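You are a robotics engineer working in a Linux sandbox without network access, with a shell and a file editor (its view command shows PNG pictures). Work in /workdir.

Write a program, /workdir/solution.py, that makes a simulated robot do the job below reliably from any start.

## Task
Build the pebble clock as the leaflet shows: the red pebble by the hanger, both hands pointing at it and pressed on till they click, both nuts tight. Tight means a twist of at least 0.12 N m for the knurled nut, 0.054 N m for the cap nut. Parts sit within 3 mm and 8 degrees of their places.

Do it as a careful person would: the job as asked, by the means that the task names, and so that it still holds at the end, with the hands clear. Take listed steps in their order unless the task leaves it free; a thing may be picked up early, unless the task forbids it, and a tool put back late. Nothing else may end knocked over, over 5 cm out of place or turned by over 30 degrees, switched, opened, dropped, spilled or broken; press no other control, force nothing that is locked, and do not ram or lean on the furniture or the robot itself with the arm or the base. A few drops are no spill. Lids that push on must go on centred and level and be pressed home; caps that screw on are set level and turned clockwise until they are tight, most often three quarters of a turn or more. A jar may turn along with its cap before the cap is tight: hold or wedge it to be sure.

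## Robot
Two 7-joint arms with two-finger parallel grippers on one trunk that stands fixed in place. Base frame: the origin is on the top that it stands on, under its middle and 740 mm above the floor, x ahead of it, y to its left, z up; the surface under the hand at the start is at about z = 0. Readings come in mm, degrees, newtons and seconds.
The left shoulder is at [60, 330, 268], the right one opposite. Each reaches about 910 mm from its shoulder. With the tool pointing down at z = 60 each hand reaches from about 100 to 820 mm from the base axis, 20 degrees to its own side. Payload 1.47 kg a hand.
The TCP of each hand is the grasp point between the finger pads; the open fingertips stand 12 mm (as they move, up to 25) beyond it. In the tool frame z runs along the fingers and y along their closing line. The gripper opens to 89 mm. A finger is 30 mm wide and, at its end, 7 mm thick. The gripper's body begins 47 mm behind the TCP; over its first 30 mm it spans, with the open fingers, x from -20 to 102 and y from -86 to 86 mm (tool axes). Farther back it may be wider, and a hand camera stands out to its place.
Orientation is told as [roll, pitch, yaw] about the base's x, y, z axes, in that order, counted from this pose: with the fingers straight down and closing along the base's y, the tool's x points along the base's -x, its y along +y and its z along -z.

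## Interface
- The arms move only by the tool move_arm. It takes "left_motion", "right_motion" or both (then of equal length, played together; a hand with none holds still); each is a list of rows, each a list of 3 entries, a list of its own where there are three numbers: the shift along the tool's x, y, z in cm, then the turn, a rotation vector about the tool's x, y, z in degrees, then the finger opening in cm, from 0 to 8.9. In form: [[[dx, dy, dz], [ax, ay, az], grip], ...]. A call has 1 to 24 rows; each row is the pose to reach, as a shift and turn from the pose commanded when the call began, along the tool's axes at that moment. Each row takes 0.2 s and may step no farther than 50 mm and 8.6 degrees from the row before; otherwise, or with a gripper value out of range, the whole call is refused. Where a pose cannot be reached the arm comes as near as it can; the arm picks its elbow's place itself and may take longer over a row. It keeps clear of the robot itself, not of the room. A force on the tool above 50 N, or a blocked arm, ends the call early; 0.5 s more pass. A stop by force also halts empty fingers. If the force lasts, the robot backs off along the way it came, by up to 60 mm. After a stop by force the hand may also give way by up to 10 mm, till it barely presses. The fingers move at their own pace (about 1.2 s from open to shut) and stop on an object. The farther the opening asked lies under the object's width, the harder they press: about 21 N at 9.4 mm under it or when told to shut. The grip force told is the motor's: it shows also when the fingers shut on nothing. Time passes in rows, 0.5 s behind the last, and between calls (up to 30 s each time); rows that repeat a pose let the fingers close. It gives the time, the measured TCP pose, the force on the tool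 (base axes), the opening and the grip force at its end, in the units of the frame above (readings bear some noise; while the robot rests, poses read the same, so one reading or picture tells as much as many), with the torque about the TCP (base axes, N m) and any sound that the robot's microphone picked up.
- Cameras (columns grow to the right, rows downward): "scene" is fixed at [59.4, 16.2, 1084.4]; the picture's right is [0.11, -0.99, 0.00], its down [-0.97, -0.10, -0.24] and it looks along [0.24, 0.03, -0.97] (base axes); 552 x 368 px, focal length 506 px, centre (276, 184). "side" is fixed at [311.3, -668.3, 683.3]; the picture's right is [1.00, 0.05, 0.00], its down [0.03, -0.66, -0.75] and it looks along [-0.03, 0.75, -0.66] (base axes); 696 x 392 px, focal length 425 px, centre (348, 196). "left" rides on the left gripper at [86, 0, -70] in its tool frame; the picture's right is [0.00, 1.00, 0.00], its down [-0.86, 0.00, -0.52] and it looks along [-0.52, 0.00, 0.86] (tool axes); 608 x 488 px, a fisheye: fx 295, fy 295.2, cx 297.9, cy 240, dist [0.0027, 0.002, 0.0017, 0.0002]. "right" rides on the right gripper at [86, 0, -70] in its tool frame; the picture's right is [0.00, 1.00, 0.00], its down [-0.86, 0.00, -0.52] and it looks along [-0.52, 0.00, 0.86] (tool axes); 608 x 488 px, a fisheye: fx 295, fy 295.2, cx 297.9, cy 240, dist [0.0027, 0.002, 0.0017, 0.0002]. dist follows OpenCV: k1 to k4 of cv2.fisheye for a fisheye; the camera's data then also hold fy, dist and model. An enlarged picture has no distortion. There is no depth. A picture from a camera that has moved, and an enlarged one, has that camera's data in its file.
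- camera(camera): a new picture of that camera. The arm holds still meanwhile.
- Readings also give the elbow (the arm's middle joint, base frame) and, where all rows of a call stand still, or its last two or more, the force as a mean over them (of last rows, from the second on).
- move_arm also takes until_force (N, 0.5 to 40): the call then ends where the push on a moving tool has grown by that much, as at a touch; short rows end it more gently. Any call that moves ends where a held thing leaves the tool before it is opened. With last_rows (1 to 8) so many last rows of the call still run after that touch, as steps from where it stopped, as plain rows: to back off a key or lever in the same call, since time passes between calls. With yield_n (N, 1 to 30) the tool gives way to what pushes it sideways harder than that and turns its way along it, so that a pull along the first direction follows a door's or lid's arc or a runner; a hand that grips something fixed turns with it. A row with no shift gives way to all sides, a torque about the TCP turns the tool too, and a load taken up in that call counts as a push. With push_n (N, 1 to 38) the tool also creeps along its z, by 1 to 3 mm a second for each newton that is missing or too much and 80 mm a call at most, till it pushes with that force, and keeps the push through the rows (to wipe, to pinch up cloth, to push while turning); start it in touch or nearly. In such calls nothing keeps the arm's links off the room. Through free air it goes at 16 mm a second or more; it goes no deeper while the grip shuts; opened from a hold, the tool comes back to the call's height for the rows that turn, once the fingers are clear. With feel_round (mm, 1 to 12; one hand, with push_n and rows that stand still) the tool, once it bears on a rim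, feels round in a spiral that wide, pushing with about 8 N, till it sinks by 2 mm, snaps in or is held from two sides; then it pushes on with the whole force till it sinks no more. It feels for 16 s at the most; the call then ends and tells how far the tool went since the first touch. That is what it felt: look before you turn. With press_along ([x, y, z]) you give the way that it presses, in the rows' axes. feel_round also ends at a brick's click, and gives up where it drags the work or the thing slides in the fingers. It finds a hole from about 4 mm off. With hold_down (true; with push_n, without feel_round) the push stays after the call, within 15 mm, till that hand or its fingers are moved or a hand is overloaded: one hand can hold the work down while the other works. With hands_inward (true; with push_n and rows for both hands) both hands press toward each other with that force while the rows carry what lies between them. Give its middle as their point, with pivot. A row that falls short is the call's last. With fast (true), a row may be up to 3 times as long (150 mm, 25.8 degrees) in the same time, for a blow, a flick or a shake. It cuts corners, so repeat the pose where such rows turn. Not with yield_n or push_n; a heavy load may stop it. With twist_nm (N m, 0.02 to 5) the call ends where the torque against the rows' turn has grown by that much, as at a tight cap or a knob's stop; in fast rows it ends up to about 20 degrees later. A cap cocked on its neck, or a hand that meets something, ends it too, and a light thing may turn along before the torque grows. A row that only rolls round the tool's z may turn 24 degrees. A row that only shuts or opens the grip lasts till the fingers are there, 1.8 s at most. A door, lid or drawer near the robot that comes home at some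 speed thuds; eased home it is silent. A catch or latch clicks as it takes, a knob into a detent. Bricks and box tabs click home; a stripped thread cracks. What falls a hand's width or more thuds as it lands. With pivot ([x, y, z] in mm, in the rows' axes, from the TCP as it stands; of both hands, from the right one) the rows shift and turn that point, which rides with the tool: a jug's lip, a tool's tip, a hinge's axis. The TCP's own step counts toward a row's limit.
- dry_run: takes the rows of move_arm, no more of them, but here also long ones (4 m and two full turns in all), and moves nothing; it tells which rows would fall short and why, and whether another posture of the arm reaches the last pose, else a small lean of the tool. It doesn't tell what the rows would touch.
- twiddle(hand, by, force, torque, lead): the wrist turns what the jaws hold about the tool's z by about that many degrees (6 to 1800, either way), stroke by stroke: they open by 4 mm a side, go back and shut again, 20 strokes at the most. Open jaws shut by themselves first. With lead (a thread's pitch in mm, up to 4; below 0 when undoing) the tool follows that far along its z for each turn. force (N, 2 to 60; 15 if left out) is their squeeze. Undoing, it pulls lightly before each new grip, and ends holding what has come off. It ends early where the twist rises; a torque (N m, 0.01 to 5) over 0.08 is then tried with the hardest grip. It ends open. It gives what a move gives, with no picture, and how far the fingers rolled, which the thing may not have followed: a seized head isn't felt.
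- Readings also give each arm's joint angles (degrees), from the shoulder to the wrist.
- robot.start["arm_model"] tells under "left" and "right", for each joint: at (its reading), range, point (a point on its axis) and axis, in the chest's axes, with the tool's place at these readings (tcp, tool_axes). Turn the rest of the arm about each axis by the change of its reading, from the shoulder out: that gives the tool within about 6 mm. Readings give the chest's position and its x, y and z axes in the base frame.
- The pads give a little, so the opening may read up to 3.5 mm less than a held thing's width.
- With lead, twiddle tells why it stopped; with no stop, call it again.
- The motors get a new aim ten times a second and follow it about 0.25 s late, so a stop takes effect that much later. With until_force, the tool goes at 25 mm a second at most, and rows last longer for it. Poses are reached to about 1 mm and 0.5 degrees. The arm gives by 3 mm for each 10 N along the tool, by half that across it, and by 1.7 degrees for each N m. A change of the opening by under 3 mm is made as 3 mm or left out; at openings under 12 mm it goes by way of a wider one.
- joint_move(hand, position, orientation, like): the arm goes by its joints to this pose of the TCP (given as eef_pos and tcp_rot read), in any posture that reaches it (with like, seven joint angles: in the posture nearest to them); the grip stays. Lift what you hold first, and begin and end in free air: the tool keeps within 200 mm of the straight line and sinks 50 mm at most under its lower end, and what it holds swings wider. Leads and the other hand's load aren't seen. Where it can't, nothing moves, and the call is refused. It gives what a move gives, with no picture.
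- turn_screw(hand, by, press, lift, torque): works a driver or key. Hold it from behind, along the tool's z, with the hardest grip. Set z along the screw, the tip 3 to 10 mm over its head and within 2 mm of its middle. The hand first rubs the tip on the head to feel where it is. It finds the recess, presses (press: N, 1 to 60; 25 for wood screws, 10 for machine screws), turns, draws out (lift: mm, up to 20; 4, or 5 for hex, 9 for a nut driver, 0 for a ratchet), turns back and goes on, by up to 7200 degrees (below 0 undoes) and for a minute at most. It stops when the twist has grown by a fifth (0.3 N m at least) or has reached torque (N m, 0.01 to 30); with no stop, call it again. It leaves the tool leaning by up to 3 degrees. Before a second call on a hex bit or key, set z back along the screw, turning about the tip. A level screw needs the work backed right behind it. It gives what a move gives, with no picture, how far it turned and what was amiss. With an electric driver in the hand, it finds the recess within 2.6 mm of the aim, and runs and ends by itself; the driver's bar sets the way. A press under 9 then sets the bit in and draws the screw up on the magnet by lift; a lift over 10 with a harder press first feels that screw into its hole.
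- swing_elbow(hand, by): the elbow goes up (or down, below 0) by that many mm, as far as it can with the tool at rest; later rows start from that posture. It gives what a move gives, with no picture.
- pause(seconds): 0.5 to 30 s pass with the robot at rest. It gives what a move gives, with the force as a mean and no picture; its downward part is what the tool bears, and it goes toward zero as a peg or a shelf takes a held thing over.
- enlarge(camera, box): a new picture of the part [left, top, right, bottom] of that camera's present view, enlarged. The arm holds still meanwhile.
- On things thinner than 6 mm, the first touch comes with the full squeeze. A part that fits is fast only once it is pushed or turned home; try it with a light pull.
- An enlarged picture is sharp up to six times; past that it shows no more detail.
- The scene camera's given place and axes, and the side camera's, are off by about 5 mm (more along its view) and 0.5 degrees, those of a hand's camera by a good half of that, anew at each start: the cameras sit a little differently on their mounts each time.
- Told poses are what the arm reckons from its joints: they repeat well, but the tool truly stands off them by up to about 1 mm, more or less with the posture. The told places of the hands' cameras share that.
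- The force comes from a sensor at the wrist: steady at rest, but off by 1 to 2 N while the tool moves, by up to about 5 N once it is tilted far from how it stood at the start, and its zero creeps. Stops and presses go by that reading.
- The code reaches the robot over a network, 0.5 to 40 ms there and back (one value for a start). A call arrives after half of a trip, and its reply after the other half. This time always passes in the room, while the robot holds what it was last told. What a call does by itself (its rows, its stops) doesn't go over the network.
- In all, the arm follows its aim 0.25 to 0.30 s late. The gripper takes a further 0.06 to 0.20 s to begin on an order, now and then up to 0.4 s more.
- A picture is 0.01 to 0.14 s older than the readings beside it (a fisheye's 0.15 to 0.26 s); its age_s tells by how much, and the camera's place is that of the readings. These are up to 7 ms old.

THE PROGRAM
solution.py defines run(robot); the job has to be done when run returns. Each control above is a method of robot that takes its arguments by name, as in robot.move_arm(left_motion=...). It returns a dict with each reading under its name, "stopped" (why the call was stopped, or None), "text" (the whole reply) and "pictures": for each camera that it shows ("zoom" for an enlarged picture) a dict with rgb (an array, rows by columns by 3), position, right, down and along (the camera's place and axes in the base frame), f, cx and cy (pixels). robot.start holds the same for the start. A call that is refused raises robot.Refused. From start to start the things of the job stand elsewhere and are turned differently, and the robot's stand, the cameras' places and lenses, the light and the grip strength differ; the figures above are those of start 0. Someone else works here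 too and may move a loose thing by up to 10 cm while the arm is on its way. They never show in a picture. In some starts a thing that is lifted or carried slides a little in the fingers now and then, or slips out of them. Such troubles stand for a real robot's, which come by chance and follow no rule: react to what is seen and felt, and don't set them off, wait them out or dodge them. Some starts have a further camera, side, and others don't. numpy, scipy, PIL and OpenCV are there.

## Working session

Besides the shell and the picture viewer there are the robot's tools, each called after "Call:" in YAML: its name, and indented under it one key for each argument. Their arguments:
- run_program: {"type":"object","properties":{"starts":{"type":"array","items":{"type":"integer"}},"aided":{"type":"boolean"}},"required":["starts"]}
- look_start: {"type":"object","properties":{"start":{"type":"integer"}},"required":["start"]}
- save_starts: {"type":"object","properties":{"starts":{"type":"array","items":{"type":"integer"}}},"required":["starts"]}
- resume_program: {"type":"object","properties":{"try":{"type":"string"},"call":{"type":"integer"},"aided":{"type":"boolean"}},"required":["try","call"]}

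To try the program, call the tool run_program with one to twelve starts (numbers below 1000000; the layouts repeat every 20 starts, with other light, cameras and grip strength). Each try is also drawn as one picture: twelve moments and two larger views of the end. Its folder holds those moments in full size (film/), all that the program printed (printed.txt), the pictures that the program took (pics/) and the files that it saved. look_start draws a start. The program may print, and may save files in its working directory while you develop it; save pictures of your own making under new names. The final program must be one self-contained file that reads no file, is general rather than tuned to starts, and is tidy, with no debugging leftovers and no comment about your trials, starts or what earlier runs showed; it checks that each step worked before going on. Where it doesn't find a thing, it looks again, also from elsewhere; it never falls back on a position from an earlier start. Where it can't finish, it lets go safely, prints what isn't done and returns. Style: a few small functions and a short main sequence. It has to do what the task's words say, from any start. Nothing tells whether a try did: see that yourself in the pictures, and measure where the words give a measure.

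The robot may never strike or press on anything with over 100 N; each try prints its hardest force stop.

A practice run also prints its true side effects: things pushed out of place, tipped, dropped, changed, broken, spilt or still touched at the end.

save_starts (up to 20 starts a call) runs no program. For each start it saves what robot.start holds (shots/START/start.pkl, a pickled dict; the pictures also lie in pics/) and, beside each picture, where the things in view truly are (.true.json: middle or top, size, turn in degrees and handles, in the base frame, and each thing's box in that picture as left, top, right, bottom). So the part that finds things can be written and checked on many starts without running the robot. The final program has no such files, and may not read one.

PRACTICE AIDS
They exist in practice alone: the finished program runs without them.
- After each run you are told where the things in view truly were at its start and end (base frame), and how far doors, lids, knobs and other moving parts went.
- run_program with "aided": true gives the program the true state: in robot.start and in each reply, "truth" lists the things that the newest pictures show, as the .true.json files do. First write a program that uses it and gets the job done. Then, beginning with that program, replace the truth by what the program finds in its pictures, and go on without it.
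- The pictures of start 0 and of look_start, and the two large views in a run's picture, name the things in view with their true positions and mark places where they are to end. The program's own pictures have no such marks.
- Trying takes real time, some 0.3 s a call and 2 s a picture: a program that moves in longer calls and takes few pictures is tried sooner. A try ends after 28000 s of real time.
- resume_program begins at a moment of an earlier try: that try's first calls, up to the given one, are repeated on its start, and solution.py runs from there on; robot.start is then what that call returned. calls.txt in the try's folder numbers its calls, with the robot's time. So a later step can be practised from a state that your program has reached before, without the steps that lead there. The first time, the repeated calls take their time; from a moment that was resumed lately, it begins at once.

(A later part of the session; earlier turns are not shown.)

```bash
cd /workdir; wc -l src/*; cat src/a_*.py src/b_*.py src/c_*.py
```

```text
   98 src/a_base.py
  132 src/b_kit.py
  240 src/c_see.py
  253 src/d_table.py
  267 src/e_arm.py
  198 src/f_plan.py
  494 src/g_job.py
 1682 total
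"""Builds the pebble clock. Lengths are in mm, angles in degrees, all in the base frame."""
import functools
import heapq
import itertools
from types import SimpleNamespace

import cv2
import numpy as np
from scipy.linalg import block_diag
from scipy.ndimage import gaussian_filter1d
from scipy.optimize import least_squares
from scipy.spatial.transform import Rotation

UP = np.array([0., 0., 1.])
DOWN = np.diag([-1., 1., -1.])
CAMERA = np.array([86.5, 0., -70.])     # the hand camera in the tool frame
TIP = 24.8                              # fingertips beyond the TCP at small openings
OPEN = 89.
FLOOR = 72.                             # the hands and their loads travel above this height


class Trouble(Exception):
    """A step did not go as planned; looking again and retrying may help."""


SETBACKS = (Trouble, ValueError, IndexError, cv2.error)     # the others come of pictures that show too little


# ---------------------------------------------------------------- geometry

def unit(v):
    v = np.asarray(v, float)
    return v / np.maximum(np.linalg.norm(v, axis=-1, keepdims=True), 1e-9)


def dist(a, b):
    return np.linalg.norm(np.subtract(a, b), axis=-1)


def rot(vector):
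    return cv2.Rodrigues(np.radians(np.asarray(vector, float)))[0]


def rotvec(R):
    return Rotation.from_matrix(R).as_rotvec(degrees=True)


def spin(angle):
    return rot(UP * angle)


def tool(yaw, lean=0):
    """A tool orientation; a lean above 0 lifts the camera's side."""
    return spin(yaw) @ rot([0, lean, 0]) @ DOWN


def upright(R):
    """The nearest orientation with its z axis straight up."""
    return rot(unit(np.cross(R[:, 2], UP) + [1e-7, 0, 0]) * angle(R[:, 2], UP)) @ R


def heading(v):
    return np.degrees(np.arctan2(v[1], v[0]))


def angle(a, b):
    return np.degrees(np.arccos(np.clip((unit(a) * unit(b)).sum(-1), -1, 1)))


def wrap(a):
    return (a + 180) % 360 - 180


def grid(*axes):
    return np.array(list(itertools.product(*axes)), float)


def circle(radius, z, n=24):
    a = np.arange(n) * 2 * np.pi / n
    return np.c_[radius * np.cos(a), radius * np.sin(a), np.full(n, z)]


def cheapest(options, *stages, limit=np.inf):
    """Best-first search over (cost, option) pairs; each stage refines an option at added cost."""
    order, heap = itertools.count(), []

    def push(base, stage, pairs):
        for cost, option in pairs:
            if base + cost < limit:
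                heapq.heappush(heap, (base + cost, next(order), stage, option))

    push(0, 0, options)
    while heap:
        cost, _, stage, option = heapq.heappop(heap)
        if stage == len(stages):
            return cost, option
        push(cost, stage + 1, stages[stage](*option))
    return np.inf, None

# ---------------------------------------------------------------- the kit

FACE, FRAME, INNER, OUTER, RING = 34., 42., 99., 120., 68.   # the dial's heights and half widths
SHAFT, WALL = 66.5, 285.
FLAT = 22.5     # a hub sits firmly in the fingers at this angle to the blade, and every 45 degrees on

# The stones' radii in tenths of a mm, along a spiral of 160 directions from top to peg.
RED_STONE = """
    100 99 102 103 98 106 103 104 107 100 111 109 101 112 106 114 112 101 118 114 106 116 110
    123 117 100 124 115 118 114 105 130 119 105 123 118 128 117 101 130 116 117 118 110 137 124
    104 127 118 130 115 102 134 120 117 123 120 138 121 103 123 117 130 116 108 139 128 116 122
    124 134 116 104 124 123 129 120 119 141 125 112 118 124 130 115 111 131 132 128 120 129 134
    120 113 120 131 126 117 121 140 134 126 119 133 124 118 118 129 139 126 116 127 131 127 125
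    122 136 120 116 121 135 137 127 117 126 122 121 123 127 135 121 116 120 127 126 123 120 124
    118 116 117 118 118 113 113 113 111 110 108 107 105 104 103 101 100 98 97 96 95 94"""
BLACK_STONE = """
    90 93 91 93 95 91 97 96 95 99 94 102 101 95 104 101 102 104 97 108 107 102 109 104 110 108
    102 109 110 110 111 107 113 110 111 114 111 113 111 113 112 109 115 112 113 120 111 119 114
    112 116 109 121 119 107 120 116 113 119 112 126 119 110 118 109 119 128 111 123 120 116 117
    109 128 128 110 121 111 118 122 115 127 128 117 115 107 128 135 115 123 116 122 115 111 130
    141 121 116 108 127 126 119 124 126 127 112 108 130 143 124 119 114 124 117 114 123 136 129
    113 110 124 131 120 119 124 122 114 113 122 133 124 117 118 119 123 116 118 123 119 116 115
    117 117 114 113 114 112 110 108 107 105 104 103 101 100 98 97 96 95 94"""
GREY_STONE = """
    72 72 75 73 74 76 73 77 74 76 80 75 78 77 76 83 78 80 82 77 83 78 81 89 81 84 81 80 91 82 86
    90 83 86 79 85 99 87 85 86 86 92 83 88 97 89 85 83 90 104 88 87 90 93 88 85 92 103 90 86 88
    99 100 90 93 96 96 87 91 102 112 89 90 93 106 96 93 102 104 93 91 96 114 114 91 99 101 102
    96 99 115 116 93 98 102 112 109 98 114 112 99 103 105 123 125 96 111 112 106 110 105 126 127
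    100 114 109 117 123 105 124 120 105 115 109 128 132 108 122 112 115 120 113 126 126 113 118
    111 122 121 117 118 116 114 113 111 113 112 110 108 107 105 104 103 101 100 98 97 96 95 94"""


def cylinder(radius, low, high):
    return np.vstack([circle(radius, z) for z in (low, (low + high) / 2, high)])


def pebble(radii):
    k = np.arange(160) + .5
    z, a = 1 - k / 80, k * np.pi * (3 - 5 ** .5)
    spiral = np.c_[np.sqrt(1 - z * z)[:, None] * np.c_[np.cos(a), np.sin(a)], z]
    return [spiral * np.array(radii.split(), float)[:, None] / 10, cylinder(3, -14, -9), cylinder(3, -19, -14)]


def clock_hand(length, widest, half):
    xs = np.r_[np.linspace(6, widest, int(widest / 7))[:-1], np.linspace(widest, length, 3)]
    cuts = [grid([x], (-y, y), (-4.5, -2.8)) for x, y in zip(xs, np.interp(xs, (4, widest, length), (2.9, half, 0)))]
    return [cylinder(7.5, -4.5, 4.5)] + [np.vstack(ends) for ends in zip(cuts, cuts[1:])]


# Each part is a list of convex pieces. The first is gripped; z is up and x along the blade.
SHAPES = {
    'red pebble': pebble(RED_STONE),
    'black pebble': pebble(BLACK_STONE),
    'grey pebble': pebble(GREY_STONE),
    'hour hand': clock_hand(38.3, 23.5, 5.4),
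    'minute hand': clock_hand(54.3, 34, 4.1),
    'knurled nut': [cylinder(10.1, -4.3, 4.3)],
    'cap nut': [np.vstack([cylinder(6.9, -4.6, 5), circle(6.2, 6.8), circle(3, 7.8)])],
}
PEG = -1        # the piece by which a lying pebble can be taken
COLOURS = {'red pebble': 'red', 'black pebble': 'dark', 'grey pebble': 'dark', 'hour hand': 'dark',
           'minute hand': 'red', 'knurled nut': 'brass', 'cap nut': 'brass'}

# How parts of a kind go on. seat: height of the part's origin when it is home; entry: how far above
# that it first meets its hole or the shaft; home: how far above that it slides freely; reach: how
# far below the origin the fingers may go; slack: how far above its seat it may be let go.
PEBBLE = SimpleNamespace(seat=43., entry=10., home=6., reach=7.3, slack=5.)
FITS = {
    'knurled nut': SimpleNamespace(seat=38., entry=32.5, home=10., reach=2., slack=0, pitch=1.25, torque=.2),
    'red pebble': PEBBLE, 'black pebble': PEBBLE, 'grey pebble': PEBBLE,
    'hour hand': SimpleNamespace(seat=47.5, entry=23.5, home=3.5, reach=3.3, slack=0),
    'minute hand': SimpleNamespace(seat=57.3, entry=13.7, home=3.5, reach=3.3, slack=0),
    'cap nut': SimpleNamespace(seat=66.5, entry=4.7, home=6., reach=1.6, slack=0, pitch=.7, torque=.09),
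}
MARKS = ['red pebble'] + ['grey pebble' if hour % 3 else 'black pebble' for hour in range(1, 12)]
HOLES = circle(RING, 0, 12) * [1, -1, 1]

# The leaflet's steps, each a list of seats: a kind of part and its place in the dial's frame.
STEPS = [[('knurled nut', 0., 0.)], [(kind, x, y) for kind, (x, y, _) in zip(MARKS, HOLES)],
         [('hour hand', 0., 0.)], [('minute hand', 0., 0.)], [('cap nut', 0., 0.)]]


class Part:
    def __init__(self, kind, p, R):
        self.kind, self.p, self.R = kind, np.array(p, float), R

    def pieces(self):
        return [piece @ self.R.T + self.p for piece in SHAPES[self.kind]]

    def visible(self):
        """Its pieces that have its colour, in its own frame."""
        return SHAPES[self.kind][:1 if 'pebble' in self.kind else None]

    def points(self):
        return np.vstack(self.pieces())

    def tilt(self):
        return angle(self.R[:, 2], UP)

    def moved(self, p, R):
        """This part as seen from outside a frame at (p, R) in which it is now given."""
        return Part(self.kind, p + R @ self.p, R @ self.R)

    def within(self, p, R):
        return self.moved(-R.T @ p, R.T)


def gripper_boxes(gap):
    """Boxes (x, y and z limits in the tool frame) around the two fingers and the rest of the hand."""
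    g = gap / 2
    tip = TIP - max(0, gap - 40) ** 2 / 190
    fingers = [box for s in (-1, 1) for box in (
        ((-15.5, 15.5), (s * g, s * (g + 7)), (tip - 40, tip)),
        ((-9, 9), (s * g, s * (g + 13.5)), (tip - 45, tip - 9)))]
    body = [((-14, 14), (-g - 30, g + 30), (-50, tip - 45)), ((-20, 20), (-g - 50, g + 50), (-75, -38)),
            ((-40, 40), (-52, 52), (-130, -53)), ((38, 103), (-22, 22), (-105, -60)),
            ((-62, -30), (-28, 28), (-125, -78)), ((-50, 50), (-50, 50), (-290, -130))]
    return fingers + body


def surface(box, step):
    points = grid(*(np.linspace(a, b, int(abs(b - a) / step) + 2) for a, b in box))
    return points[(points[..., None] == np.array(box)).any((1, 2))]


@functools.cache
def gripper_points(shut, opened):
    """Points on the fingers as they move between two openings, and on the rest of the hand."""
    boxes = gripper_boxes(opened)
    fingers = np.vstack([surface(box, 5) for box in boxes[:4] + gripper_boxes(shut)[0:4:2]])
    return fingers, np.vstack([surface(box, 16) for box in boxes[4:]])


# ---------------------------------------------------------------- pictures

CORNER, SIZE = np.array([-80., -700.]), (840, 1400)    # maps have 1 mm cells: x down, y across


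def disc(diameter):
    return cv2.getStructuringElement(cv2.MORPH_ELLIPSE, (int(diameter) | 1,) * 2)


def morph(mask, how, diameter):
    return cv2.morphologyEx(mask.astype(np.uint8), how, disc(diameter)) > 0


def contours(mask):
    found = cv2.findContours(mask.astype(np.uint8), cv2.RETR_EXTERNAL, cv2.CHAIN_APPROX_NONE)[0]
    return sorted(found, key=cv2.contourArea, reverse=True)


def fill(shape, outlines):
    mask = np.zeros(shape, np.uint8)
    for points in outlines:
        hull = cv2.convexHull(np.round(np.clip(points, -3e4, 3e4) * 8).astype(np.int32))
        cv2.fillConvexPoly(mask, hull, 1, shift=3)
    return mask > 0


def cells(points):
    return (np.asarray(points)[..., :2] - CORNER)[..., ::-1]


def lookup(image, uv):
    u, v = np.moveaxis(np.rint(uv).astype(np.int32), -1, 0)
    return image[np.clip(v, 0, image.shape[0] - 1), np.clip(u, 0, image.shape[1] - 1)]


def sample(image, uv):
    return cv2.remap(image, uv.astype(np.float32), None, cv2.INTER_LINEAR, borderMode=cv2.BORDER_REPLICATE)


class View:
    """An enlarged picture of a hand camera, with that camera's calibration applied."""

    def __init__(self, picture, arm):
        self.arm = arm
        self.rgb = cv2.GaussianBlur(picture['rgb'].astype(np.float32), (0, 0), 1.)
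        self.shape, self.f = self.rgb.shape[:2], picture['f']
        self.centre = np.array([picture['cx'], picture['cy']])
        u, _, v = np.linalg.svd(np.array([picture[k] for k in ('right', 'down', 'along')]).T)
        self.told = np.array(picture['position']), u @ v
        self.hidden = self.correct(arm.mount, arm.bias).cover(arm.solids()[:7])
        self.dial = self.walls = np.ones(self.shape, bool)      # there a light grey pixel need not be a stone

    def correct(self, mount, bias):
        p, A = self.told
        self.p, self.A = p + A @ mount[:3] + bias, A @ rot(mount[3:])
        return self

    def px(self, points):
        d = (np.asarray(points, float) - self.p) @ self.A
        return d[..., :2] / np.maximum(d[..., 2:], 1) * self.f + self.centre

    def ray(self, uv):
        d = (np.asarray(uv, float) - self.centre) / self.f
        return unit(np.concatenate([d, np.ones_like(d[..., :1])], -1) @ self.A.T)

    def on(self, uv, z):
        d = self.ray(uv)
        return self.p + d * ((z - self.p[2]) / d[..., 2:])

    def scale(self, point):
        return self.f / dist(self.p, point)

    def shows(self, points):
        uv = self.px(points)
        return ((uv >= 0) & (uv < self.shape[::-1])).all(-1)

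    def cover(self, solids):
        """The pixels covered by these convex solids."""
        return fill(self.shape, [self.px(s) for s in solids])

    def flat(self, image, z):
        """The image as a map of the level plane at height z."""
        corners = np.float32([[0, 0], [0, 400], [400, 400], [400, 0]])
        H = cv2.getPerspectiveTransform(corners, np.float32(cells(self.on(corners, z))))
        return cv2.warpPerspective(image.astype(np.float32), H, SIZE[::-1])

    def colour(self, name, strict=False):
        """The pixels of one material, told by their colour against the dial's white."""
        r, g, b = np.moveaxis(np.log(self.rgb / self.arm.white + .03), -1, 0)
        warm, green, light = r - b, g - (r + b) / 2, (r + g + b) / 3
        tint = cv2.GaussianBlur(np.clip(green, -.04, .04), (0, 0), 2)       # alike in sun and shade
        plain, yellow = (green > -.09) & (green < .13), warm + 4 * tint
        blue, wood = warm < -.35, plain & (yellow > .125) & (warm > 0) & (warm < .4)
        if name == 'dark':
            blend = morph(blue, cv2.MORPH_DILATE, 7) & morph(wood, cv2.MORPH_DILATE, 7)
            stone = np.where(self.dial | self.walls, (warm < -.065) & (light < -.2), yellow < .07)
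            stone |= (tint < -.011) & (warm < .15) & (self.dial | ~self.walls)
            grey = ~blue & ~blend & (stone | ((warm < .1) & (light < -.7)))
            sunk = cv2.morphologyEx(light, cv2.MORPH_BLACKHAT, np.ones((int(30 * self.f / self.p[2]),) * 2))
            shaded = (sunk > .7) & (light < np.where(warm > -.25, -1.2, -1.7))
            return plain & (grey | ((warm < .1) & (light < -1.65)) if strict else grey | shaded)
        return {'blue': blue, 'wood': wood,
                'red': (green < -.09) & (warm > .15), 'brass': (green > .13) & (warm > 0)}[name]


# ---------------------------------------------------------------- fitting a part to its outlines

TURNS = np.vstack([[spin(a) for a in range(0, 360, 1)], Rotation.random(1500, random_state=0).as_matrix()])
SHIFTS = np.random.default_rng(0).normal(0, 1, (len(TURNS), 3)) * [3, 3, 5]


def patch(view, colour, near, reach):
    """The border of the patch of this colour near a point, in a list that is empty if there is none."""
    scale, spot = view.scale(near), tuple(map(float, view.px(near)))
    mask = morph(morph(view.colour(colour) & ~view.hidden, cv2.MORPH_OPEN, .6 * scale), cv2.MORPH_CLOSE, 1.6 * scale)
    blobs = [(cv2.pointPolygonTest(c, spot, True) / scale, cv2.contourArea(c) / scale ** 2, c) for c in contours(mask)[:8]]
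    blobs = sorted((b for b in blobs if b[0] > -reach and b[1] > 12), key=lambda b: -min(b[0], 0) - b[1] ** .5)
    return [c for _, _, c in blobs[:1]]


def outline(view, colour, near, reach):
    rays = edges(view, patch(view, colour, near, reach), view.scale(near), .7)
    return rays[dist(rays @ np.r_[near, 1], 0) < 42]


def thickest(views, colour, near):
    """The point that lies deepest within the patches of all views: a stone's or a hub's middle."""
    points = near + grid(*[np.arange(-size, size + 1, 1.5) for size in (27, 27, 15)])
    depths = -dist(points, near) / 20
    for view in views:
        mask = cv2.drawContours(np.zeros(view.shape, np.uint8), patch(view, colour, near, 14), -1, 1, -1)
        depths += lookup(cv2.distanceTransform(mask, cv2.DIST_L2, 5), view.px(points)) / view.scale(near)
    return points[depths.argmax()]


def edges(view, borders, scale, search):
    """The edges found within some mm of the first border. Each is a ray, given as the plane that
    grazes the part there and the plane across that (normal and offset)."""
    if not borders:
        return np.zeros((0, 2, 4))
    c, every = borders[0][:, 0].astype(float), max(2, int(.9 * scale))
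    c, along = c[::every], unit(gaussian_filter1d(c, 1.1 * scale, 0, order=1, mode='wrap'))[::every]
    out, steps = np.c_[-along[:, 1], along[:, 0]], np.arange(-search - .2, search + .25, .1) * scale
    profile = sample(np.sqrt(view.rgb), c[:, None] + out[:, None] * steps[:, None])
    contrast = dist(profile[:, 4:], profile[:, :-4])
    c = c + out * steps[2:-2][contrast.argmax(1), None]
    beyond = c + out * scale
    good = (contrast.max(1) > .45) & ~lookup(view.hidden, beyond) & ((beyond > 0) & (beyond < view.shape[::-1])).all(1)
    grazing = unit(np.cross(view.ray(c), view.ray(c + along)))
    normals = np.stack([grazing, np.cross(grazing, view.ray(c))], 1)[good]
    return np.concatenate([normals, -normals @ view.p[:, None]], -1)


def misfit(pieces, rays, p, R):
    """For each pose and ray: the gap to the nearest piece, how far aside that touches, and its lever."""
    normals, across = (np.float32(rays[:, k, :3] @ R) for k in (0, 1))
    tops = np.stack([piece[(normals @ np.float32(piece.T)).argmax(-1)] for piece in pieces])
    gaps, aside = ((tops * n).sum(-1) + p @ rays[:, k, :3].T + rays[:, k, 3] for k, n in enumerate((normals, across)))
    aside = np.maximum(abs(aside) - 7, 0)
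    nearest = (gaps ** 2 + aside ** 2).argmin(0), *np.indices(gaps.shape[1:])
    return gaps[nearest], aside[nearest], tops[nearest] @ R.transpose(0, 2, 1)


def settle(pieces, sides, p, R, widths, firm=0):
    """Robust Gauss-Newton steps for many poses at once, and how well they then fit (0 to 1).

    sides holds the rays of each view, which may all be shifted a little. firm (6 x 6) holds the
    poses near their start."""
    rays, shifts = np.vstack(sides), block_diag(*(side[:, 0, :3] for side in sides))
    n, hold = rays[:, 0, :3], block_diag(np.zeros((6, 6)) + firm, np.eye(3 * len(sides)) * 4)
    damping, total = np.diag([.1] * 3 + [.002] * (len(hold) - 3)), np.zeros((len(p), len(hold), 1))
    fixed = [np.broadcast_to(a, (len(p), *a.shape)) for a in (n, shifts)]
    for width in widths:
        gaps, aside, levers = misfit(pieces, rays, p, R)
        gaps = gaps + total[:, 6:, 0] @ shifts.T
        agree = 1 / (1 + (gaps ** 2 + aside ** 2) / width ** 2)
        J = np.concatenate([fixed[0], np.cross(levers, n) * np.pi / 180, fixed[1]], -1)
        JW = (J * agree[..., None] ** 2).transpose(0, 2, 1)
        step = -np.linalg.solve(JW @ J + hold + damping, JW @ gaps[..., None] + hold @ total)
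        total += step
        p, R = p + step[:, :3, 0], Rotation.from_rotvec(step[:, 3:6, 0], degrees=True).as_matrix() @ R
    return p, R, agree.mean(1)


def polish(part, views, firm=0):
    """The part fitted to the edges along its own silhouettes, and how well it fits."""
    p, R = part.p, part.R
    for search in (1.6, .9):
        solids = [piece @ R.T + p for piece in part.visible()]
        sides = [edges(v, contours(v.cover(solids) & ~v.hidden), v.scale(p), search) for v in views]
        if sum(map(len, sides)) < 10:
            return part, 0
        (p,), (R,), (score,) = settle(part.visible(), sides, p[None], R[None], (.8, .5, .3, .3, .3), firm)
    part = Part(part.kind, p, R)
    return part, score * (np.median([filled(view, part) for view in views]) > .72)


def stiffness(axes, give):
    """A hold on a pose that may be off by so much along and about the axes."""
    frame = np.kron(np.eye(2), axes)
    return frame @ np.diag(.5 / np.square(give)) @ frame.T


def recognise(kind, views, sides, near):
    """Such a part posed to explain the views, and how well it fits their edges and their patches."""
    pieces, rays = Part(kind, UP, DOWN).visible(), np.vstack(sides)
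    middle = least_squares(lambda x: rays.reshape(-1, 4) @ np.r_[x, 1], near, loss='cauchy', f_scale=15).x
    origins = middle - TURNS @ np.mean([piece.mean(0) for piece in pieces], 0)
    p, R = np.vstack([origins + SHIFTS, near + SHIFTS / 2]), np.vstack([TURNS, TURNS])
    for every, widths, keep in ((len(rays) // 70 + 1, (5, 3, 2, 1.2, .8), 160), (2, (1.5, 1, .6, .4, .3), 10), (1, (.3,) * 6, 1)):
        p, R, scores = settle(pieces, [side[::every] for side in sides], p, R, widths)
        best = np.argsort(-scores * (1 + .05 * (R[:, 2, 2] > .98)))[:keep]
        p, R = p[best], R[best]
    flip = kind == 'knurled nut' and R[0, 2, 2] < 0       # it looks the same from both sides
    part, score = polish(Part(kind, p[0], R[0] @ DOWN if flip else R[0]), views)
    if part.tilt() < (4.5 if 'hand' in kind else 14):
        part, score = polish(Part(kind, part.p, upright(part.R)), views, stiffness(np.eye(3), (9, 9, 9, .01, .01, 9)))
    return part, score, scores.max()


def follow(part, view, firm):
    """The part near its expected pose as one view shows it, and how well it fits."""
    rays = outline(view, COLOURS[part.kind], part.p, 8)
    if len(rays) < 10:
        return part, 0
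    p, R, _ = settle(part.visible(), [rays], part.p[None], part.R[None], (5, 3, 2, 1.2, .8, .5, .4), firm)
    return polish(Part(part.kind, p[0], R[0]), [view], firm)


def filled(view, part):
    """The share of the part's visible silhouette that has the part's colour."""
    inside = view.cover([piece @ part.R.T + part.p for piece in part.visible()]) & ~view.hidden
    mask = morph(view.colour(COLOURS[part.kind]), cv2.MORPH_CLOSE, 3 * view.scale(part.p))
    return (mask & inside).sum() / max(inside.sum(), 1)


def shown(part, views, default):
    return max((filled(view, part) for view in views if view.shows(part.p)), default=default)
```

```bash
cd /workdir; cat src/d_*.py src/e_*.py
```

```text
# ---------------------------------------------------------------- the table

class Dial:
    """The dial's pose; its x axis points to the hanger."""

    def __init__(self, x, y, yaw, z=0.):
        self.p, self.yaw, self.R = np.array([x, y, z]), yaw, spin(yaw)

    def at(self, points):
        return np.asarray(points, float) @ self.R.T + self.p

    def holes(self):
        return self.at(HOLES + UP * FACE)

    def seat(self, kind, x, y):
        return self.at([x, y, FITS[kind].seat])

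    def solids(self):
        """The four sides of the frame, then the hanger."""
        side = grid((INNER, OUTER), (-OUTER, OUTER), (FACE, FRAME))
        hanger = grid((OUTER, 150), (-14, 14), (30, FRAME))
        return [self.at(side @ spin(a).T) for a in (0, 90, 180, 270)] + [self.at(hanger)]

    def body(self):
        return self.at(grid((-OUTER, OUTER), (-OUTER, OUTER), (21, FRAME)))


def find_dial(views):
    """The dial's rough pose up to quarter turns: a light square within a dark frame."""
    seen = sum(v.flat(~v.hidden, 38) for v in views)
    light = sum(v.flat(np.log(v.rgb[..., 1] + 5) * ~v.hidden, 38) for v in views) / np.maximum(seen, 1e-3)
    light = cv2.resize(np.where(seen > .5, light, np.median(light[seen > .5])), None, fx=.5, fy=.5)
    best = (0,)
    for yaw in range(0, 90, 3):
        square = [fill((181, 181), [(grid((-h, h), (-h, h), [0]) @ spin(yaw).T)[:, 1::-1] / 2 + 90])
                  for h in (84, 96, 103, 116)]
        inner, frame = square[1] & ~square[0], square[3] & ~square[2]
        match = cv2.filter2D(light, -1, inner / inner.sum() - frame / frame.sum())
        best = max(best, (match.max(), *(np.array(np.unravel_index(match.argmax(), match.shape)) * 2 + CORNER), yaw))
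    if best[0] < .7:
        raise Trouble('the dial is not in view')
    return Dial(*best[1:])


def refine_dial(dial, views, reach=9):
    """The dial's exact pose from the inner edges of its frame, or None if they are not where they should be."""
    steps, rows, shown = np.arange(-reach, reach, .25), [], np.zeros(2)
    for view, side in itertools.product(views, (0, 90, 180, 270)):
        R = dial.R @ spin(side)
        z = FRAME if (view.p - dial.p) @ R[:, 0] > INNER else FACE
        along = np.arange(-84, 85, 4.)
        scan = grid(along, INNER + steps, [z])[:, [1, 0, 2]].reshape(len(along), -1, 3) @ R.T + dial.p
        profile = sample(view.rgb[..., 1] / view.arm.white[1], view.px(scan))
        fall = -gaussian_filter1d(profile, 4, order=1)
        rough = steps[(fall / (profile + .05)).argmax(1), None]     # a shadow's edge does not fall as deep
        fall[abs(steps - rough + 1) > 2] = 0
        clear = view.shows(scan).all(1) & ~lookup(view.hidden, view.px(scan)).any(1)
        good = clear & (fall.max(1) > .012)
        shown[side // 90 % 2] += clear.sum()
        rows += [(*R[:2, 0], -np.radians(s), 1, steps[k]) for s, k in zip(along[good], fall.argmax(1)[good])]
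    rows = np.array(rows).reshape(-1, 5)
    fit = least_squares(lambda x: np.r_[rows[:, :4] @ x - rows[:, 4], x * [.05, .05, .1, 1]], np.zeros(4),
                        loss='cauchy', f_scale=.4)
    agree = abs(rows[abs(fit.fun[:-4]) < 1, :2] @ dial.R[:2, :2]).sum(0)      # across each of the dial's axes
    if (agree < .3 * shown - 3).any():
        return None
    return Dial(*(dial.p[:2] + fit.x[:2]), dial.yaw + fit.x[2])


def turn_to_hanger(dial, views):
    brass = np.max([v.flat(v.colour('brass'), 38) for v in views], 0)
    choices = [Dial(*dial.p[:2], dial.yaw + a) for a in (0, 90, 180, 270)]
    shares = [lookup(brass, cells(d.at(circle(9, 0) + [136, 0, 0]))).mean() for d in choices]
    if max(shares) < .4:
        raise Trouble('the hanger is not in view')
    return choices[np.argmax(shares)]


def find_mats(views):
    """The two blue mats with their racks, and the nuts' posts, as lists of solids."""
    seen = sum(v.flat(~v.hidden, 8) for v in views)
    blue = sum(v.flat(v.colour('blue') & ~v.hidden, 8) for v in views) / np.maximum(seen, .5) > .55
    blocks, posts = [], []
    for c in contours(morph(blue, cv2.MORPH_OPEN, 9)):
        (u, v), (a, b), turn = cv2.minAreaRect(c)
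        if cv2.contourArea(c) < 18000:
            break
        p, R = np.r_[CORNER + (v, u), 0], spin((45 - turn) % 90 - 45)
        if max(a, b) < 205:
            shapes = [grid((-h, h), (-h, h), (0, z)) for h, z in ((90, 8), (80, 20))]
        else:
            shapes = [grid((-115, 115), (-95, 95), (0, 8)), grid((10, 110), (-55, 55), (0, 20))]
            posts += [(cylinder(r, 8, z) + [-30, y, 0]) @ R.T + p
                      for y, r, z in ((22, 7, 14), (22, 3, 19), (-30, 6, 14), (-30, 3, 19))]
        blocks += [s @ R.T + p for s in shapes]
    return blocks, posts


def bare_table(view, known):
    """The wood in a view that adjoins the known things, which wood-coloured pictures on the leaflet do not."""
    cores = view.flat(morph(view.colour('wood'), cv2.MORPH_ERODE, 7), 0) > .5
    labels = cv2.connectedComponents(np.uint8(cores | morph(known, cv2.MORPH_DILATE, 15)))[1]
    return morph(cores & np.isin(labels, labels[known]), cv2.MORPH_DILATE, 5)


def find_walls(views, known):
    """Safe heights for unseen places and large unknown things; the one ahead is the leaflet, leaning back."""
    known = fill(SIZE, [cells(s) for s in known])
    walls = ~np.any([known] + [bare_table(view, known) for view in views], 0)
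    walls = morph(morph(walls, cv2.MORPH_CLOSE, 9), cv2.MORPH_OPEN, 45)
    back = np.flatnonzero((~walls).sum(1) > 150)[-1] - 10
    labels = cv2.connectedComponents(np.uint8(walls & (np.arange(SIZE[0]) < back - 30)[:, None]))[1]
    leaflet = labels == 1 + np.bincount(labels[:, 450:-450].ravel(), minlength=2)[1:].argmax()
    depth = np.maximum.accumulate(leaflet).cumsum(0)
    others = walls * (45 + cv2.distanceTransform(np.uint8(walls), cv2.DIST_L2, 3))
    heights = np.float32(np.minimum(np.where(depth, 25 + 3.5 * depth, others), WALL))
    heights[back:] = heights[:, :10] = heights[:, -10:] = 900       # the room's walls
    return heights


def raise_to(heights, solids):
    for solid in sorted(solids, key=lambda s: s[:, 2].max()):
        inside = fill(SIZE, [cells(solid)])
        heights[inside] = np.maximum(heights[inside], solid[:, 2].max())
    return heights


STAND = [grid((-80, 77), (-29, 29), (0, 108)), cylinder(57, 0, 70) - [8, 0, 0], cylinder(35, 0, 900) - [10, 0, 0],
         *(cylinder(r, 0, z) + [60, y, 0] for y in (-330, 330) for r, z in ((66, 20), (58, WALL)))]


class Table:
    """What is known of the things on the table."""

    def __init__(self):
        self.dial, self.blocks, self.posts = None, [], []
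        self.wall_heights = np.full(SIZE, WALL, np.float32)
        self.loose, self.fitted = [], {}        # fitted: by seat, in the dial's frame

    def parts(self, but=None):
        fitted = [part.moved(self.dial.p, self.dial.R) for part in self.fitted.values()]
        return [part for part in self.loose if part is not but] + fitted

    def open_seats(self):
        """The free seats of the first step that is not done."""
        return next(filter(None, ([seat for seat in step if seat not in self.fitted] for step in STEPS)), [])

    def lacking(self, colour):
        """The kinds of this colour of which not all parts are known."""
        wanted, known = [seat[0] for step in STEPS for seat in step], [part.kind for part in self.parts()]
        return [kind for kind in SHAPES if COLOURS[kind] == colour and known.count(kind) < wanted.count(kind)]

    def sits_on(self, part, seat):
        """Whether the part is in its hole or on the shaft, though perhaps not yet home."""
        home = self.dial.seat(*seat)
        return (part.kind == seat[0] and dist(part.p[:2], home[:2]) < 2.5 and part.tilt() < 12
                and -2.5 < part.p[2] - home[2] < FITS[part.kind].home + 1.5)

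    def is_home(self, part, seat):
        return self.sits_on(part, seat) and part.p[2] < self.dial.seat(*seat)[2] + 2 and abs(self.misaim(part)) < 8

    def misaim(self, part):
        """By how much a hand has to turn to point to the hanger."""
        return wrap(self.dial.yaw - heading(part.R[:, 0])) if 'hand' in part.kind else 0

    def faults(self):
        """What is missing or wrong."""
        missing = [seat[0] for step in STEPS for seat in step if seat not in self.fitted]
        return missing + [f'the aim of the {part.kind}' for part in self.fitted.values()
                          if 'hand' in part.kind and abs(heading(part.R[:, 0])) > 8]

    def add(self, part):
        """Notes a loose part. A cap nut that seems to float by the height of its dome stands on that dome."""
        floats = part.points()[:, 2].min() - lookup(self.heights(), cells(part.p))
        if part.kind == 'cap nut' and part.tilt() < 14 and 1.8 < floats < 4.5:
            part.R = part.R @ DOWN
        self.loose.append(part)

    def take(self, part):
        self.loose = [other for other in self.loose if other is not part]

    def fit(self, part, seat):
        self.fitted[seat] = part.within(self.dial.p, self.dial.R)

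    def forget_missing(self, views):
        """Drops the parts that these views do not show in their places."""
        self.loose = [part for part in self.loose if shown(part, views, 1) > .7]
        self.fitted = {seat: part for seat, part in self.fitted.items()
                       if 'pebble' not in part.kind or shown(part.moved(self.dial.p, self.dial.R), views, 1) > .7}

    def clutter(self, parts, colour=None):
        """The solids of these parts and of the other things that can hide one of this colour or be mistaken for it."""
        if self.dial is None:
            return []
        frame = self.dial.solids()[-1:] if colour == 'brass' else self.dial.solids()
        shaft = [self.dial.at(cylinder(r, FACE, z)) for r, z in ((4.5, FRAME), (3, SHAFT))]
        return frame + shaft + STAND[:2] + [s for part in parts for s in part.pieces()]

    def ground(self):
        face = [self.dial.at(grid((-OUTER, OUTER), (-OUTER, OUTER), [FACE]))] if self.dial else []
        return raise_to(np.zeros(SIZE, np.float32), self.blocks + face)

    def heights(self, but=None, more=()):
        heights = np.maximum(self.ground(), self.wall_heights)
        return raise_to(heights, self.clutter(self.parts(but)) + self.posts + STAND + list(more))

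    def screen(self, view, near, colour):
        """Hides the pixels in which a part of this colour near this point cannot be told from other things."""
        parts = [part for part in self.parts() if COLOURS[part.kind] == colour or part.points()[:, 2].max() > near[2]]
        solids = [s for s in self.clutter(parts, colour) if dist(s[:, :2], near[:2]).min() < 260]
        solids += [s for s in self.posts if dist(s.mean(0)[:2], near[:2]) > 7]
        if near[2] < FACE - 8:
            solids.append(self.dial.body())
        view.hidden = morph(view.cover(solids) | view.hidden, cv2.MORPH_DILATE, 2.4 * view.scale(near))
        return self.mark_pale(view)

    def mark_pale(self, view):
        ground = view.on(np.indices(view.shape[::-1]).T, 0)
        view.dial, view.walls = view.cover([self.dial.body()]), lookup(self.wall_heights, cells(ground)) > 0
        return view

    def map(self, views):
        self.blocks, self.posts = find_mats(views)
        near_stand = grid((-80, 110), (-420, 420), [0])
        self.wall_heights = find_walls(views, self.blocks + [self.dial.body(), near_stand])
        for view in views:
            self.mark_pale(view)

    def strays(self, views):
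        """Colour and rough place of the part-sized blobs that nothing known explains, best seen first."""
        ground, walls = self.ground(), morph(self.wall_heights > 0, cv2.MORPH_ERODE, 11)
        seated = [Part(seat[0], self.dial.seat(*seat), self.dial.R) for seat in self.open_seats()]
        found = [(-np.inf, COLOURS[part.kind], part.p) for part in seated if shown(part, views, 0) > .55]
        holes = [circle(4, 0) + hole for hole in self.dial.holes()]
        for view in views:
            scale = view.f / view.p[2]
            bare = view.colour('wood') | view.colour('blue') | view.cover([self.dial.body()])
            for colour in ('brass', 'red', 'dark'):
                known = view.cover(self.clutter(self.parts(), colour) + holes + STAND) | view.hidden
                known = morph(known, cv2.MORPH_DILATE, 6 * scale)
                mask = morph(view.colour(colour, strict=True) & ~known, cv2.MORPH_OPEN, 2.5 * scale)
                for c in contours(morph(mask, cv2.MORPH_CLOSE, 3 * scale)):
                    middle, z = c[:, 0].mean(0), FACE + 8
                    for _ in range(2):
                        z = lookup(ground, cells(view.on(middle, z))) + 9
                    p, rim = view.on(middle, z), contours(morph(fill(view.shape, [c]), cv2.MORPH_DILATE, 10 * scale))[0]
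                    area = cv2.contourArea(np.float32(view.on(c[:, 0], z)[:, :2]))
                    free = lookup(bare, rim).mean()
                    if 85 < area < 1700 and free > .7 and 20 < p[0] < 620 and not lookup(walls, cells(p)):
                        found.append((angle(view.p - p, UP) - min(area, 250) / 8 - 60 * free, colour, p))
        return [(colour, p) for _, colour, p in sorted(found, key=lambda f: f[0])]


# ---------------------------------------------------------------- the arms

class Space:
    """Tells how closely the hand and its camera's rays pass the things in a height map."""

    def __init__(self, heights):
        self.grown = functools.cache(lambda margin: cv2.dilate(heights, disc(2 * margin + 1)))

    def room(self, points, *margins):
        """How high the points stand over the things, these being widened by each margin."""
        uv = cells(points)
        return [(points[..., 2] - lookup(self.grown(margin), uv)).min(-1) for margin in margins]

    def crowding(self, places, R, hand):
        """A cost for each place of the TCP: nothing with room all round, infinite in touch."""
        fingers, body = (np.float32(places)[..., None, :] + np.float32(points @ R.T) for points in hand)
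        touch, close, near = self.room(fingers, 1, 3, 6)
        body_touch, body_near = self.room(body, 6, 12)
        cost = 14 * (close < 1) + 4 * (near < 1) + 3 * (touch < 1.6) + 10 * (body_near < 10)
        return np.where((touch < 1) | (body_touch < 4), np.inf, cost)

    def obstruction(self, target, way):
        """A cost for what stands before and behind a part that is seen from this direction."""
        steps = np.arange(-16, 200, 4.)
        rays = target + circle(11, 5, 8)[:, None] + steps[:, None] * way
        blocked = rays[..., 2] < lookup(self.grown(1), cells(rays))
        behind = blocked & (steps < 0) & (rays[..., 2] > target[2] - 3)
        return 70 * (blocked & (steps > 8)).any(1).mean() + 15 * behind.any(1).mean()


class Arm:
    def __init__(self, robot, readings, name):
        self.robot, self.readings, self.name = robot, readings, name
        self.mount, self.bias, self.white = np.zeros(6), np.zeros(3), np.full(3, 200.)
        self.opening, self.parked, self.clicks = min(self.gap(), OPEN), False, 0
        self.other = self.plan = None
        self.side, self.lens = (1 if name == 'left' else -1), robot.start['pictures'][name]
        model, chest = robot.start['arm_model'][name], np.array(robot.start['chest position'])
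        self.zero, self.limits = np.array(model['at']), np.array(model['range'])
        self.points, self.axes = model['point'] + chest, unit(model['axis'])
        self.tcp, self.tool_axes = model['tcp'] + chest, np.array(model['tool_axes']).T
        self.shoulder, self.home = self.points[0] * [1, 1, 0], np.array([310, 260 * self.side, 420.])

    def call(self, control, **arguments):
        reply = getattr(self.robot, control)(**arguments)
        self.readings.update(reply)
        self.clicks += 'snap' in reply['text']
        if 'left the tool' in (reply['stopped'] or ''):
            raise Trouble('the part slipped out of the fingers')
        return reply

    def read(self, key):
        return np.array(self.readings[f'{self.name}_{key}'], float)

    def pose(self):
        return self.read('eef_pos') + self.bias, Rotation.from_euler('xyz', self.read('tcp_rot'), degrees=True).as_matrix() @ DOWN

    def gap(self):
        return float(self.read('finger_gap'))

    def holds(self):
        return self.read('grip_force') > 5 and self.gap() > self.opening + 1.5

    def solids(self):
        p, R = self.pose()
        return [grid(*box) @ R.T + p for box in gripper_boxes(self.gap())]

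    def forward(self, joints):
        """The tool's pose, and the joints' points and axes."""
        R, shift, points, axes = np.eye(3), np.zeros(3), [], []
        for point, axis, turn in zip(self.points, self.axes, joints - self.zero):
            points.append(R @ point + shift)
            axes.append(R @ axis)
            R = R @ rot(axis * turn)
            shift = points[-1] - R @ point
        return R @ self.tcp + shift, R @ self.tool_axes, np.array(points), np.array(axes)

    def balls(self, joints):
        """The middles of balls, 100 mm across, that cover the forearm, the wrist and the hand."""
        p, R, points, _ = self.forward(joints)
        hand = np.array([[0, 0, -15], [0, 0, -85], [62, 0, -82], [0, 0, -170], [0, 0, -240]]) @ R.T + p
        return np.vstack([np.linspace(points[3], points[4], 7), hand])

    def clearance(self, joints):
        """How well the arm keeps off the scene camera's pole and the other arm's shoulder."""
        balls = self.balls(joints)[:, :2]
        return min(dist(balls, [-10, 0]).min() - 100, dist(balls, [80, -310 * self.side]).min() - 178)

    def facing(self, p):
        """The easy posture turned towards a point."""
        return np.array([heading(p - self.shoulder) * self.axes[0, 2], 0, 0, 110, 0, 70, 0])

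    def neutral(self, p):
        """The tool's yaw over a point with the last joint in the middle of its range."""
        return heading(self.forward(self.facing(p))[1][:, 1]) - 90

    def solve(self, p, R, joints=None):
        """Joint angles that reach the pose, near the given ones or else with the elbow up; or None."""
        if joints is None:
            joints = self.facing(p)
            _, S, _, axes = self.forward(joints)
            joints[6] = wrap(heading(R[:, 1]) - heading(S[:, 1])) * np.sign(axes[6, 2])
        weights = np.array([1, 1, .05, 1, 1, 1, 1])
        for _ in range(25):
            tcp, S, points, axes = self.forward(joints)
            error = np.r_[p - tcp, cv2.Rodrigues(R @ S.T)[0][:, 0] * 200]
            if np.linalg.norm(error) < .5:
                return joints
            J = np.r_[np.cross(axes, tcp - points).T, axes.T * 200]
            step = np.degrees(weights * (J.T @ np.linalg.solve(J * weights @ J.T + 30 * np.eye(6), error)))
            joints = np.clip(joints + step / max(1, abs(step).max() / 25), *(self.limits + [4, -4]).T)
        return None

    def strain(self, p, R, haste=0):
        """A cost for a pose: for joints near their ends, a long reach, or nearness to the stand."""
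        joints = self.solve(p, R)
        if joints is None or self.clearance(joints) < 0:
            return np.inf
        over = np.r_[abs(joints[[2, 4, 6]]) - [25, 90, 140], joints[3] - 164, 45 - joints[3], 7 - joints[5] / 2]
        place = (dist(p[:2], self.shoulder[:2]) - 520) / 15, (170 - np.hypot(*p[:2])) / 4
        return np.maximum(np.r_[over, place, haste * abs(joints - self.read('joint angles')).max()], 0).sum()

    def rows(self, rows, **options):
        motion = [[(shift / 10).tolist(), turn.tolist(), self.opening / 10] for shift, turn in rows]
        return self.call('move_arm', **{self.name + '_motion': motion}, **options)

    def stay(self, count, **options):
        return self.rows([(np.zeros(3), np.zeros(3))] * count, **options)

    def grip(self, opening):
        self.opening = float(opening)
        self.stay(1)

    def push(self, force, **options):
        """Presses straight down with this force."""
        return self.stay(5, push_n=force, press_along=(-UP @ self.pose()[1]).tolist(), **options)

    def move(self, *poses, rest=0, step=45, **options):
        """Goes through the poses along straight lines; tells why it stopped early, if it did."""
        steps, self.parked = [], False
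        for (p0, R0), (p1, R1) in zip((self.pose(), *poses), poses):
            turn = rotvec(R0.T @ R1)
            count = int(np.ceil(max(dist(p0, p1) / step, np.linalg.norm(turn) / 7.8) - .01))
            steps += [(p0 + (p1 - p0) * k / count, R0 @ rot(turn * k / count)) for k in range(1, count + 1)]
        steps = (steps or [poses[-1]]) + [poses[-1]] * rest
        for first in range(0, len(steps), 22):
            p0, R0 = self.pose()
            rows = [((p - p0) @ R0, rotvec(R0.T @ R)) for p, R in steps[first:first + 22]]
            stopped = self.rows(rows, **options)['stopped']
            if stopped or dist(self.pose()[0], steps[first + len(rows) - 1][0]) > 25:
                return stopped or 'out of reach'
        return None

    def reach(self, *poses):
        if self.move(*poses, rest=2):
            raise Trouble(f'the {self.name} arm did not get where it should')

    def touch(self, p, R, force=2.5):
        """Goes slowly towards a pose, and tells whether it met something on the way."""
        return bool(self.move((p, R), rest=1, step=1.2, until_force=force))

    def approach(self, p, R, complaint):
        """Goes down to a pose where nothing should be in the way."""
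        if self.move((p, R), rest=1, until_force=4) and self.pose()[0][2] > p[2] + 1:
            raise Trouble(complaint)

    def align(self, p, R):
        """Goes to a nearby pose as exactly as the arm can."""
        for _ in range(4):
            self.reach((p, R))
            now, S = self.pose()
            if dist(now[:2], p[:2]) < .3 and np.linalg.norm(rotvec(S.T @ R)) < .4:
                break

    def swivel(self, pivot, by):
        """Turns the tool about the upright line through a point."""
        (p, R), turns = self.pose(), [spin(a) for a in np.linspace(0, by, int(abs(by) / 7) + 2)[1:]]
        if self.move(*[(pivot + turn @ (p - pivot), turn @ R) for turn in turns], rest=2, twist_nm=.25):
            raise Trouble('the part does not turn')

    def route(self, p, R, space, hand):
        """The shortest free way to a pose: up and inwards, a swing of the joints, then outwards and down."""
        (p0, R0), now, then = self.pose(), self.read('joint angles'), self.solve(p, R)
        theirs = self.other.balls(self.other.read('joint angles'))

        def room(joints):
            return min(self.clearance(joints), dist(self.balls(joints)[:, None], theirs).min() - 120)

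        def ways():
            for share, height in grid((0, .25, .5, 1), (0, 120, 145, 175, 215, 260, 320, 400, 480)):
                over = np.maximum([p0, p], [-np.inf, -np.inf, height])
                inner = over + share * (self.home - over) * [1, 1, 0]
                yield (dist([p0, p], over) + dist(over, inner)).sum(), (over, inner)

        def checked(over, inner):
            keys = [now, self.solve(over[0], R0, now), self.solve(inner[0], R0, now),
                    self.solve(inner[1], R, then), self.solve(over[1], R, then), then]
            if any(joints is None or joints[3] < 25 for joints in keys[1:]):
                return
            legs = [np.linspace(a, b, int(abs(b - a).max() / 3) + 2) for a, b in zip(keys, keys[1:])]
            poses = [self.forward(joints)[:2] for joints in legs[2]]
            poses += [(q, S) for a, b, S in zip(over, inner, (R0, R)) for q in np.linspace(a, b, int(dist(a, b) / 15))]
            points = np.vstack([hand @ S.T + q for q, S in poses])
            near, wide = space.room(points, 6, 18)
            if near > 3 and points[:, 2].min() > FLOOR - 12:
                closer = min(0, room(now), room(then)) - min(map(room, np.vstack(legs)[::2]))
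                if closer < 8:
                    yield 300 * (wide < 10), (over, inner, keys[3])

        return None if then is None else cheapest(ways(), checked)[1]

    def swing(self, p, R, joints, splits=3):
        """Goes to a pose by the joints; a swing that the arm refuses is made in halves."""
        turn = Rotation.from_matrix(R @ DOWN).as_euler('xyz', degrees=True)
        try:
            stopped = self.call('joint_move', hand=self.name, position=(p - self.bias).tolist(),
                                orientation=turn.tolist(), like=joints.tolist())['stopped']
        except self.robot.Refused:
            if not splits:
                raise
            half = (self.read('joint angles') + joints) / 2
            self.swing(*self.forward(half)[:2], half, splits - 1)
            return self.swing(p, R, joints, splits - 1)
        if stopped:
            raise Trouble(f'the {self.name} arm met something')

    def withdraw(self, space, hand):
        """Backs out of a tight place, up and to the side with the most room."""
        p, R = self.pose()
        q = max(p + circle(45, 45, 8), key=lambda q: min(space.room(hand @ R.T + q, 18)[0], 30) - dist(q, self.home) / 5)
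        self.move((p + 15 * UP, R), (q, R), until_force=4)

    def travel(self, p, R, space, load=()):
        """Goes to a pose through free air, round or over whatever stands between, and comes to rest."""
        hand = np.vstack([*gripper_points(*[round(max(self.opening, self.gap()))] * 2), *load])
        route = self.route(p, R, space, hand)
        if route is None and self.pose()[0][2] < self.home[2]:
            self.withdraw(space, hand)
            route = self.route(p, R, space, hand)
        if route is None:
            raise Trouble(f'the {self.name} arm has no free way')
        (over, inner, joints), (p0, R0), self.parked = route, self.pose(), False
        if dist(p0, inner[0]) > 1 or (not self.holds() and abs(self.gap() - self.opening) > 3):
            self.reach((over[0], R0), (inner[0], R0))
        self.swing(inner[1], R, joints)
        if dist(p, inner[1]) > 1:
            self.reach((over[1], R), (p, R))
        else:
            self.call('pause', seconds=.6)

    def above(self, p, R, load=()):
        """The place over a pose from which the fingers go down to it, flat side first."""
        way = unit(UP - R[2, 1] * R[:, 1])
        lowest = p[2] + (np.vstack([*gripper_points(30, 30), *load]) @ R[2]).min()
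        return p + way * max(FLOOR + 2 - lowest, 25) / way[2]

    def look(self, point, radius):
        """An enlarged view of the ball of this radius round a point."""
        p, R = self.pose()
        x, y, z = ((point - p) @ R - CAMERA) @ rot([0, -31, 0]) @ spin(90)
        middle = np.array([self.lens['cx'], self.lens['cy']]) + self.lens['f'] * np.arctan2(np.hypot(x, y), z) * unit([x, y])
        half = min(self.lens['f'] * radius / np.linalg.norm([x, y, z]), 240)
        middle = np.clip(middle, half, np.array(self.lens['rgb'].shape[1::-1]) - half)
        box = [int(edge) for edge in (*(middle - half), *(middle + half))]
        return View(self.call('enlarge', camera=self.name, box=box)['pictures']['zoom'], self)
```

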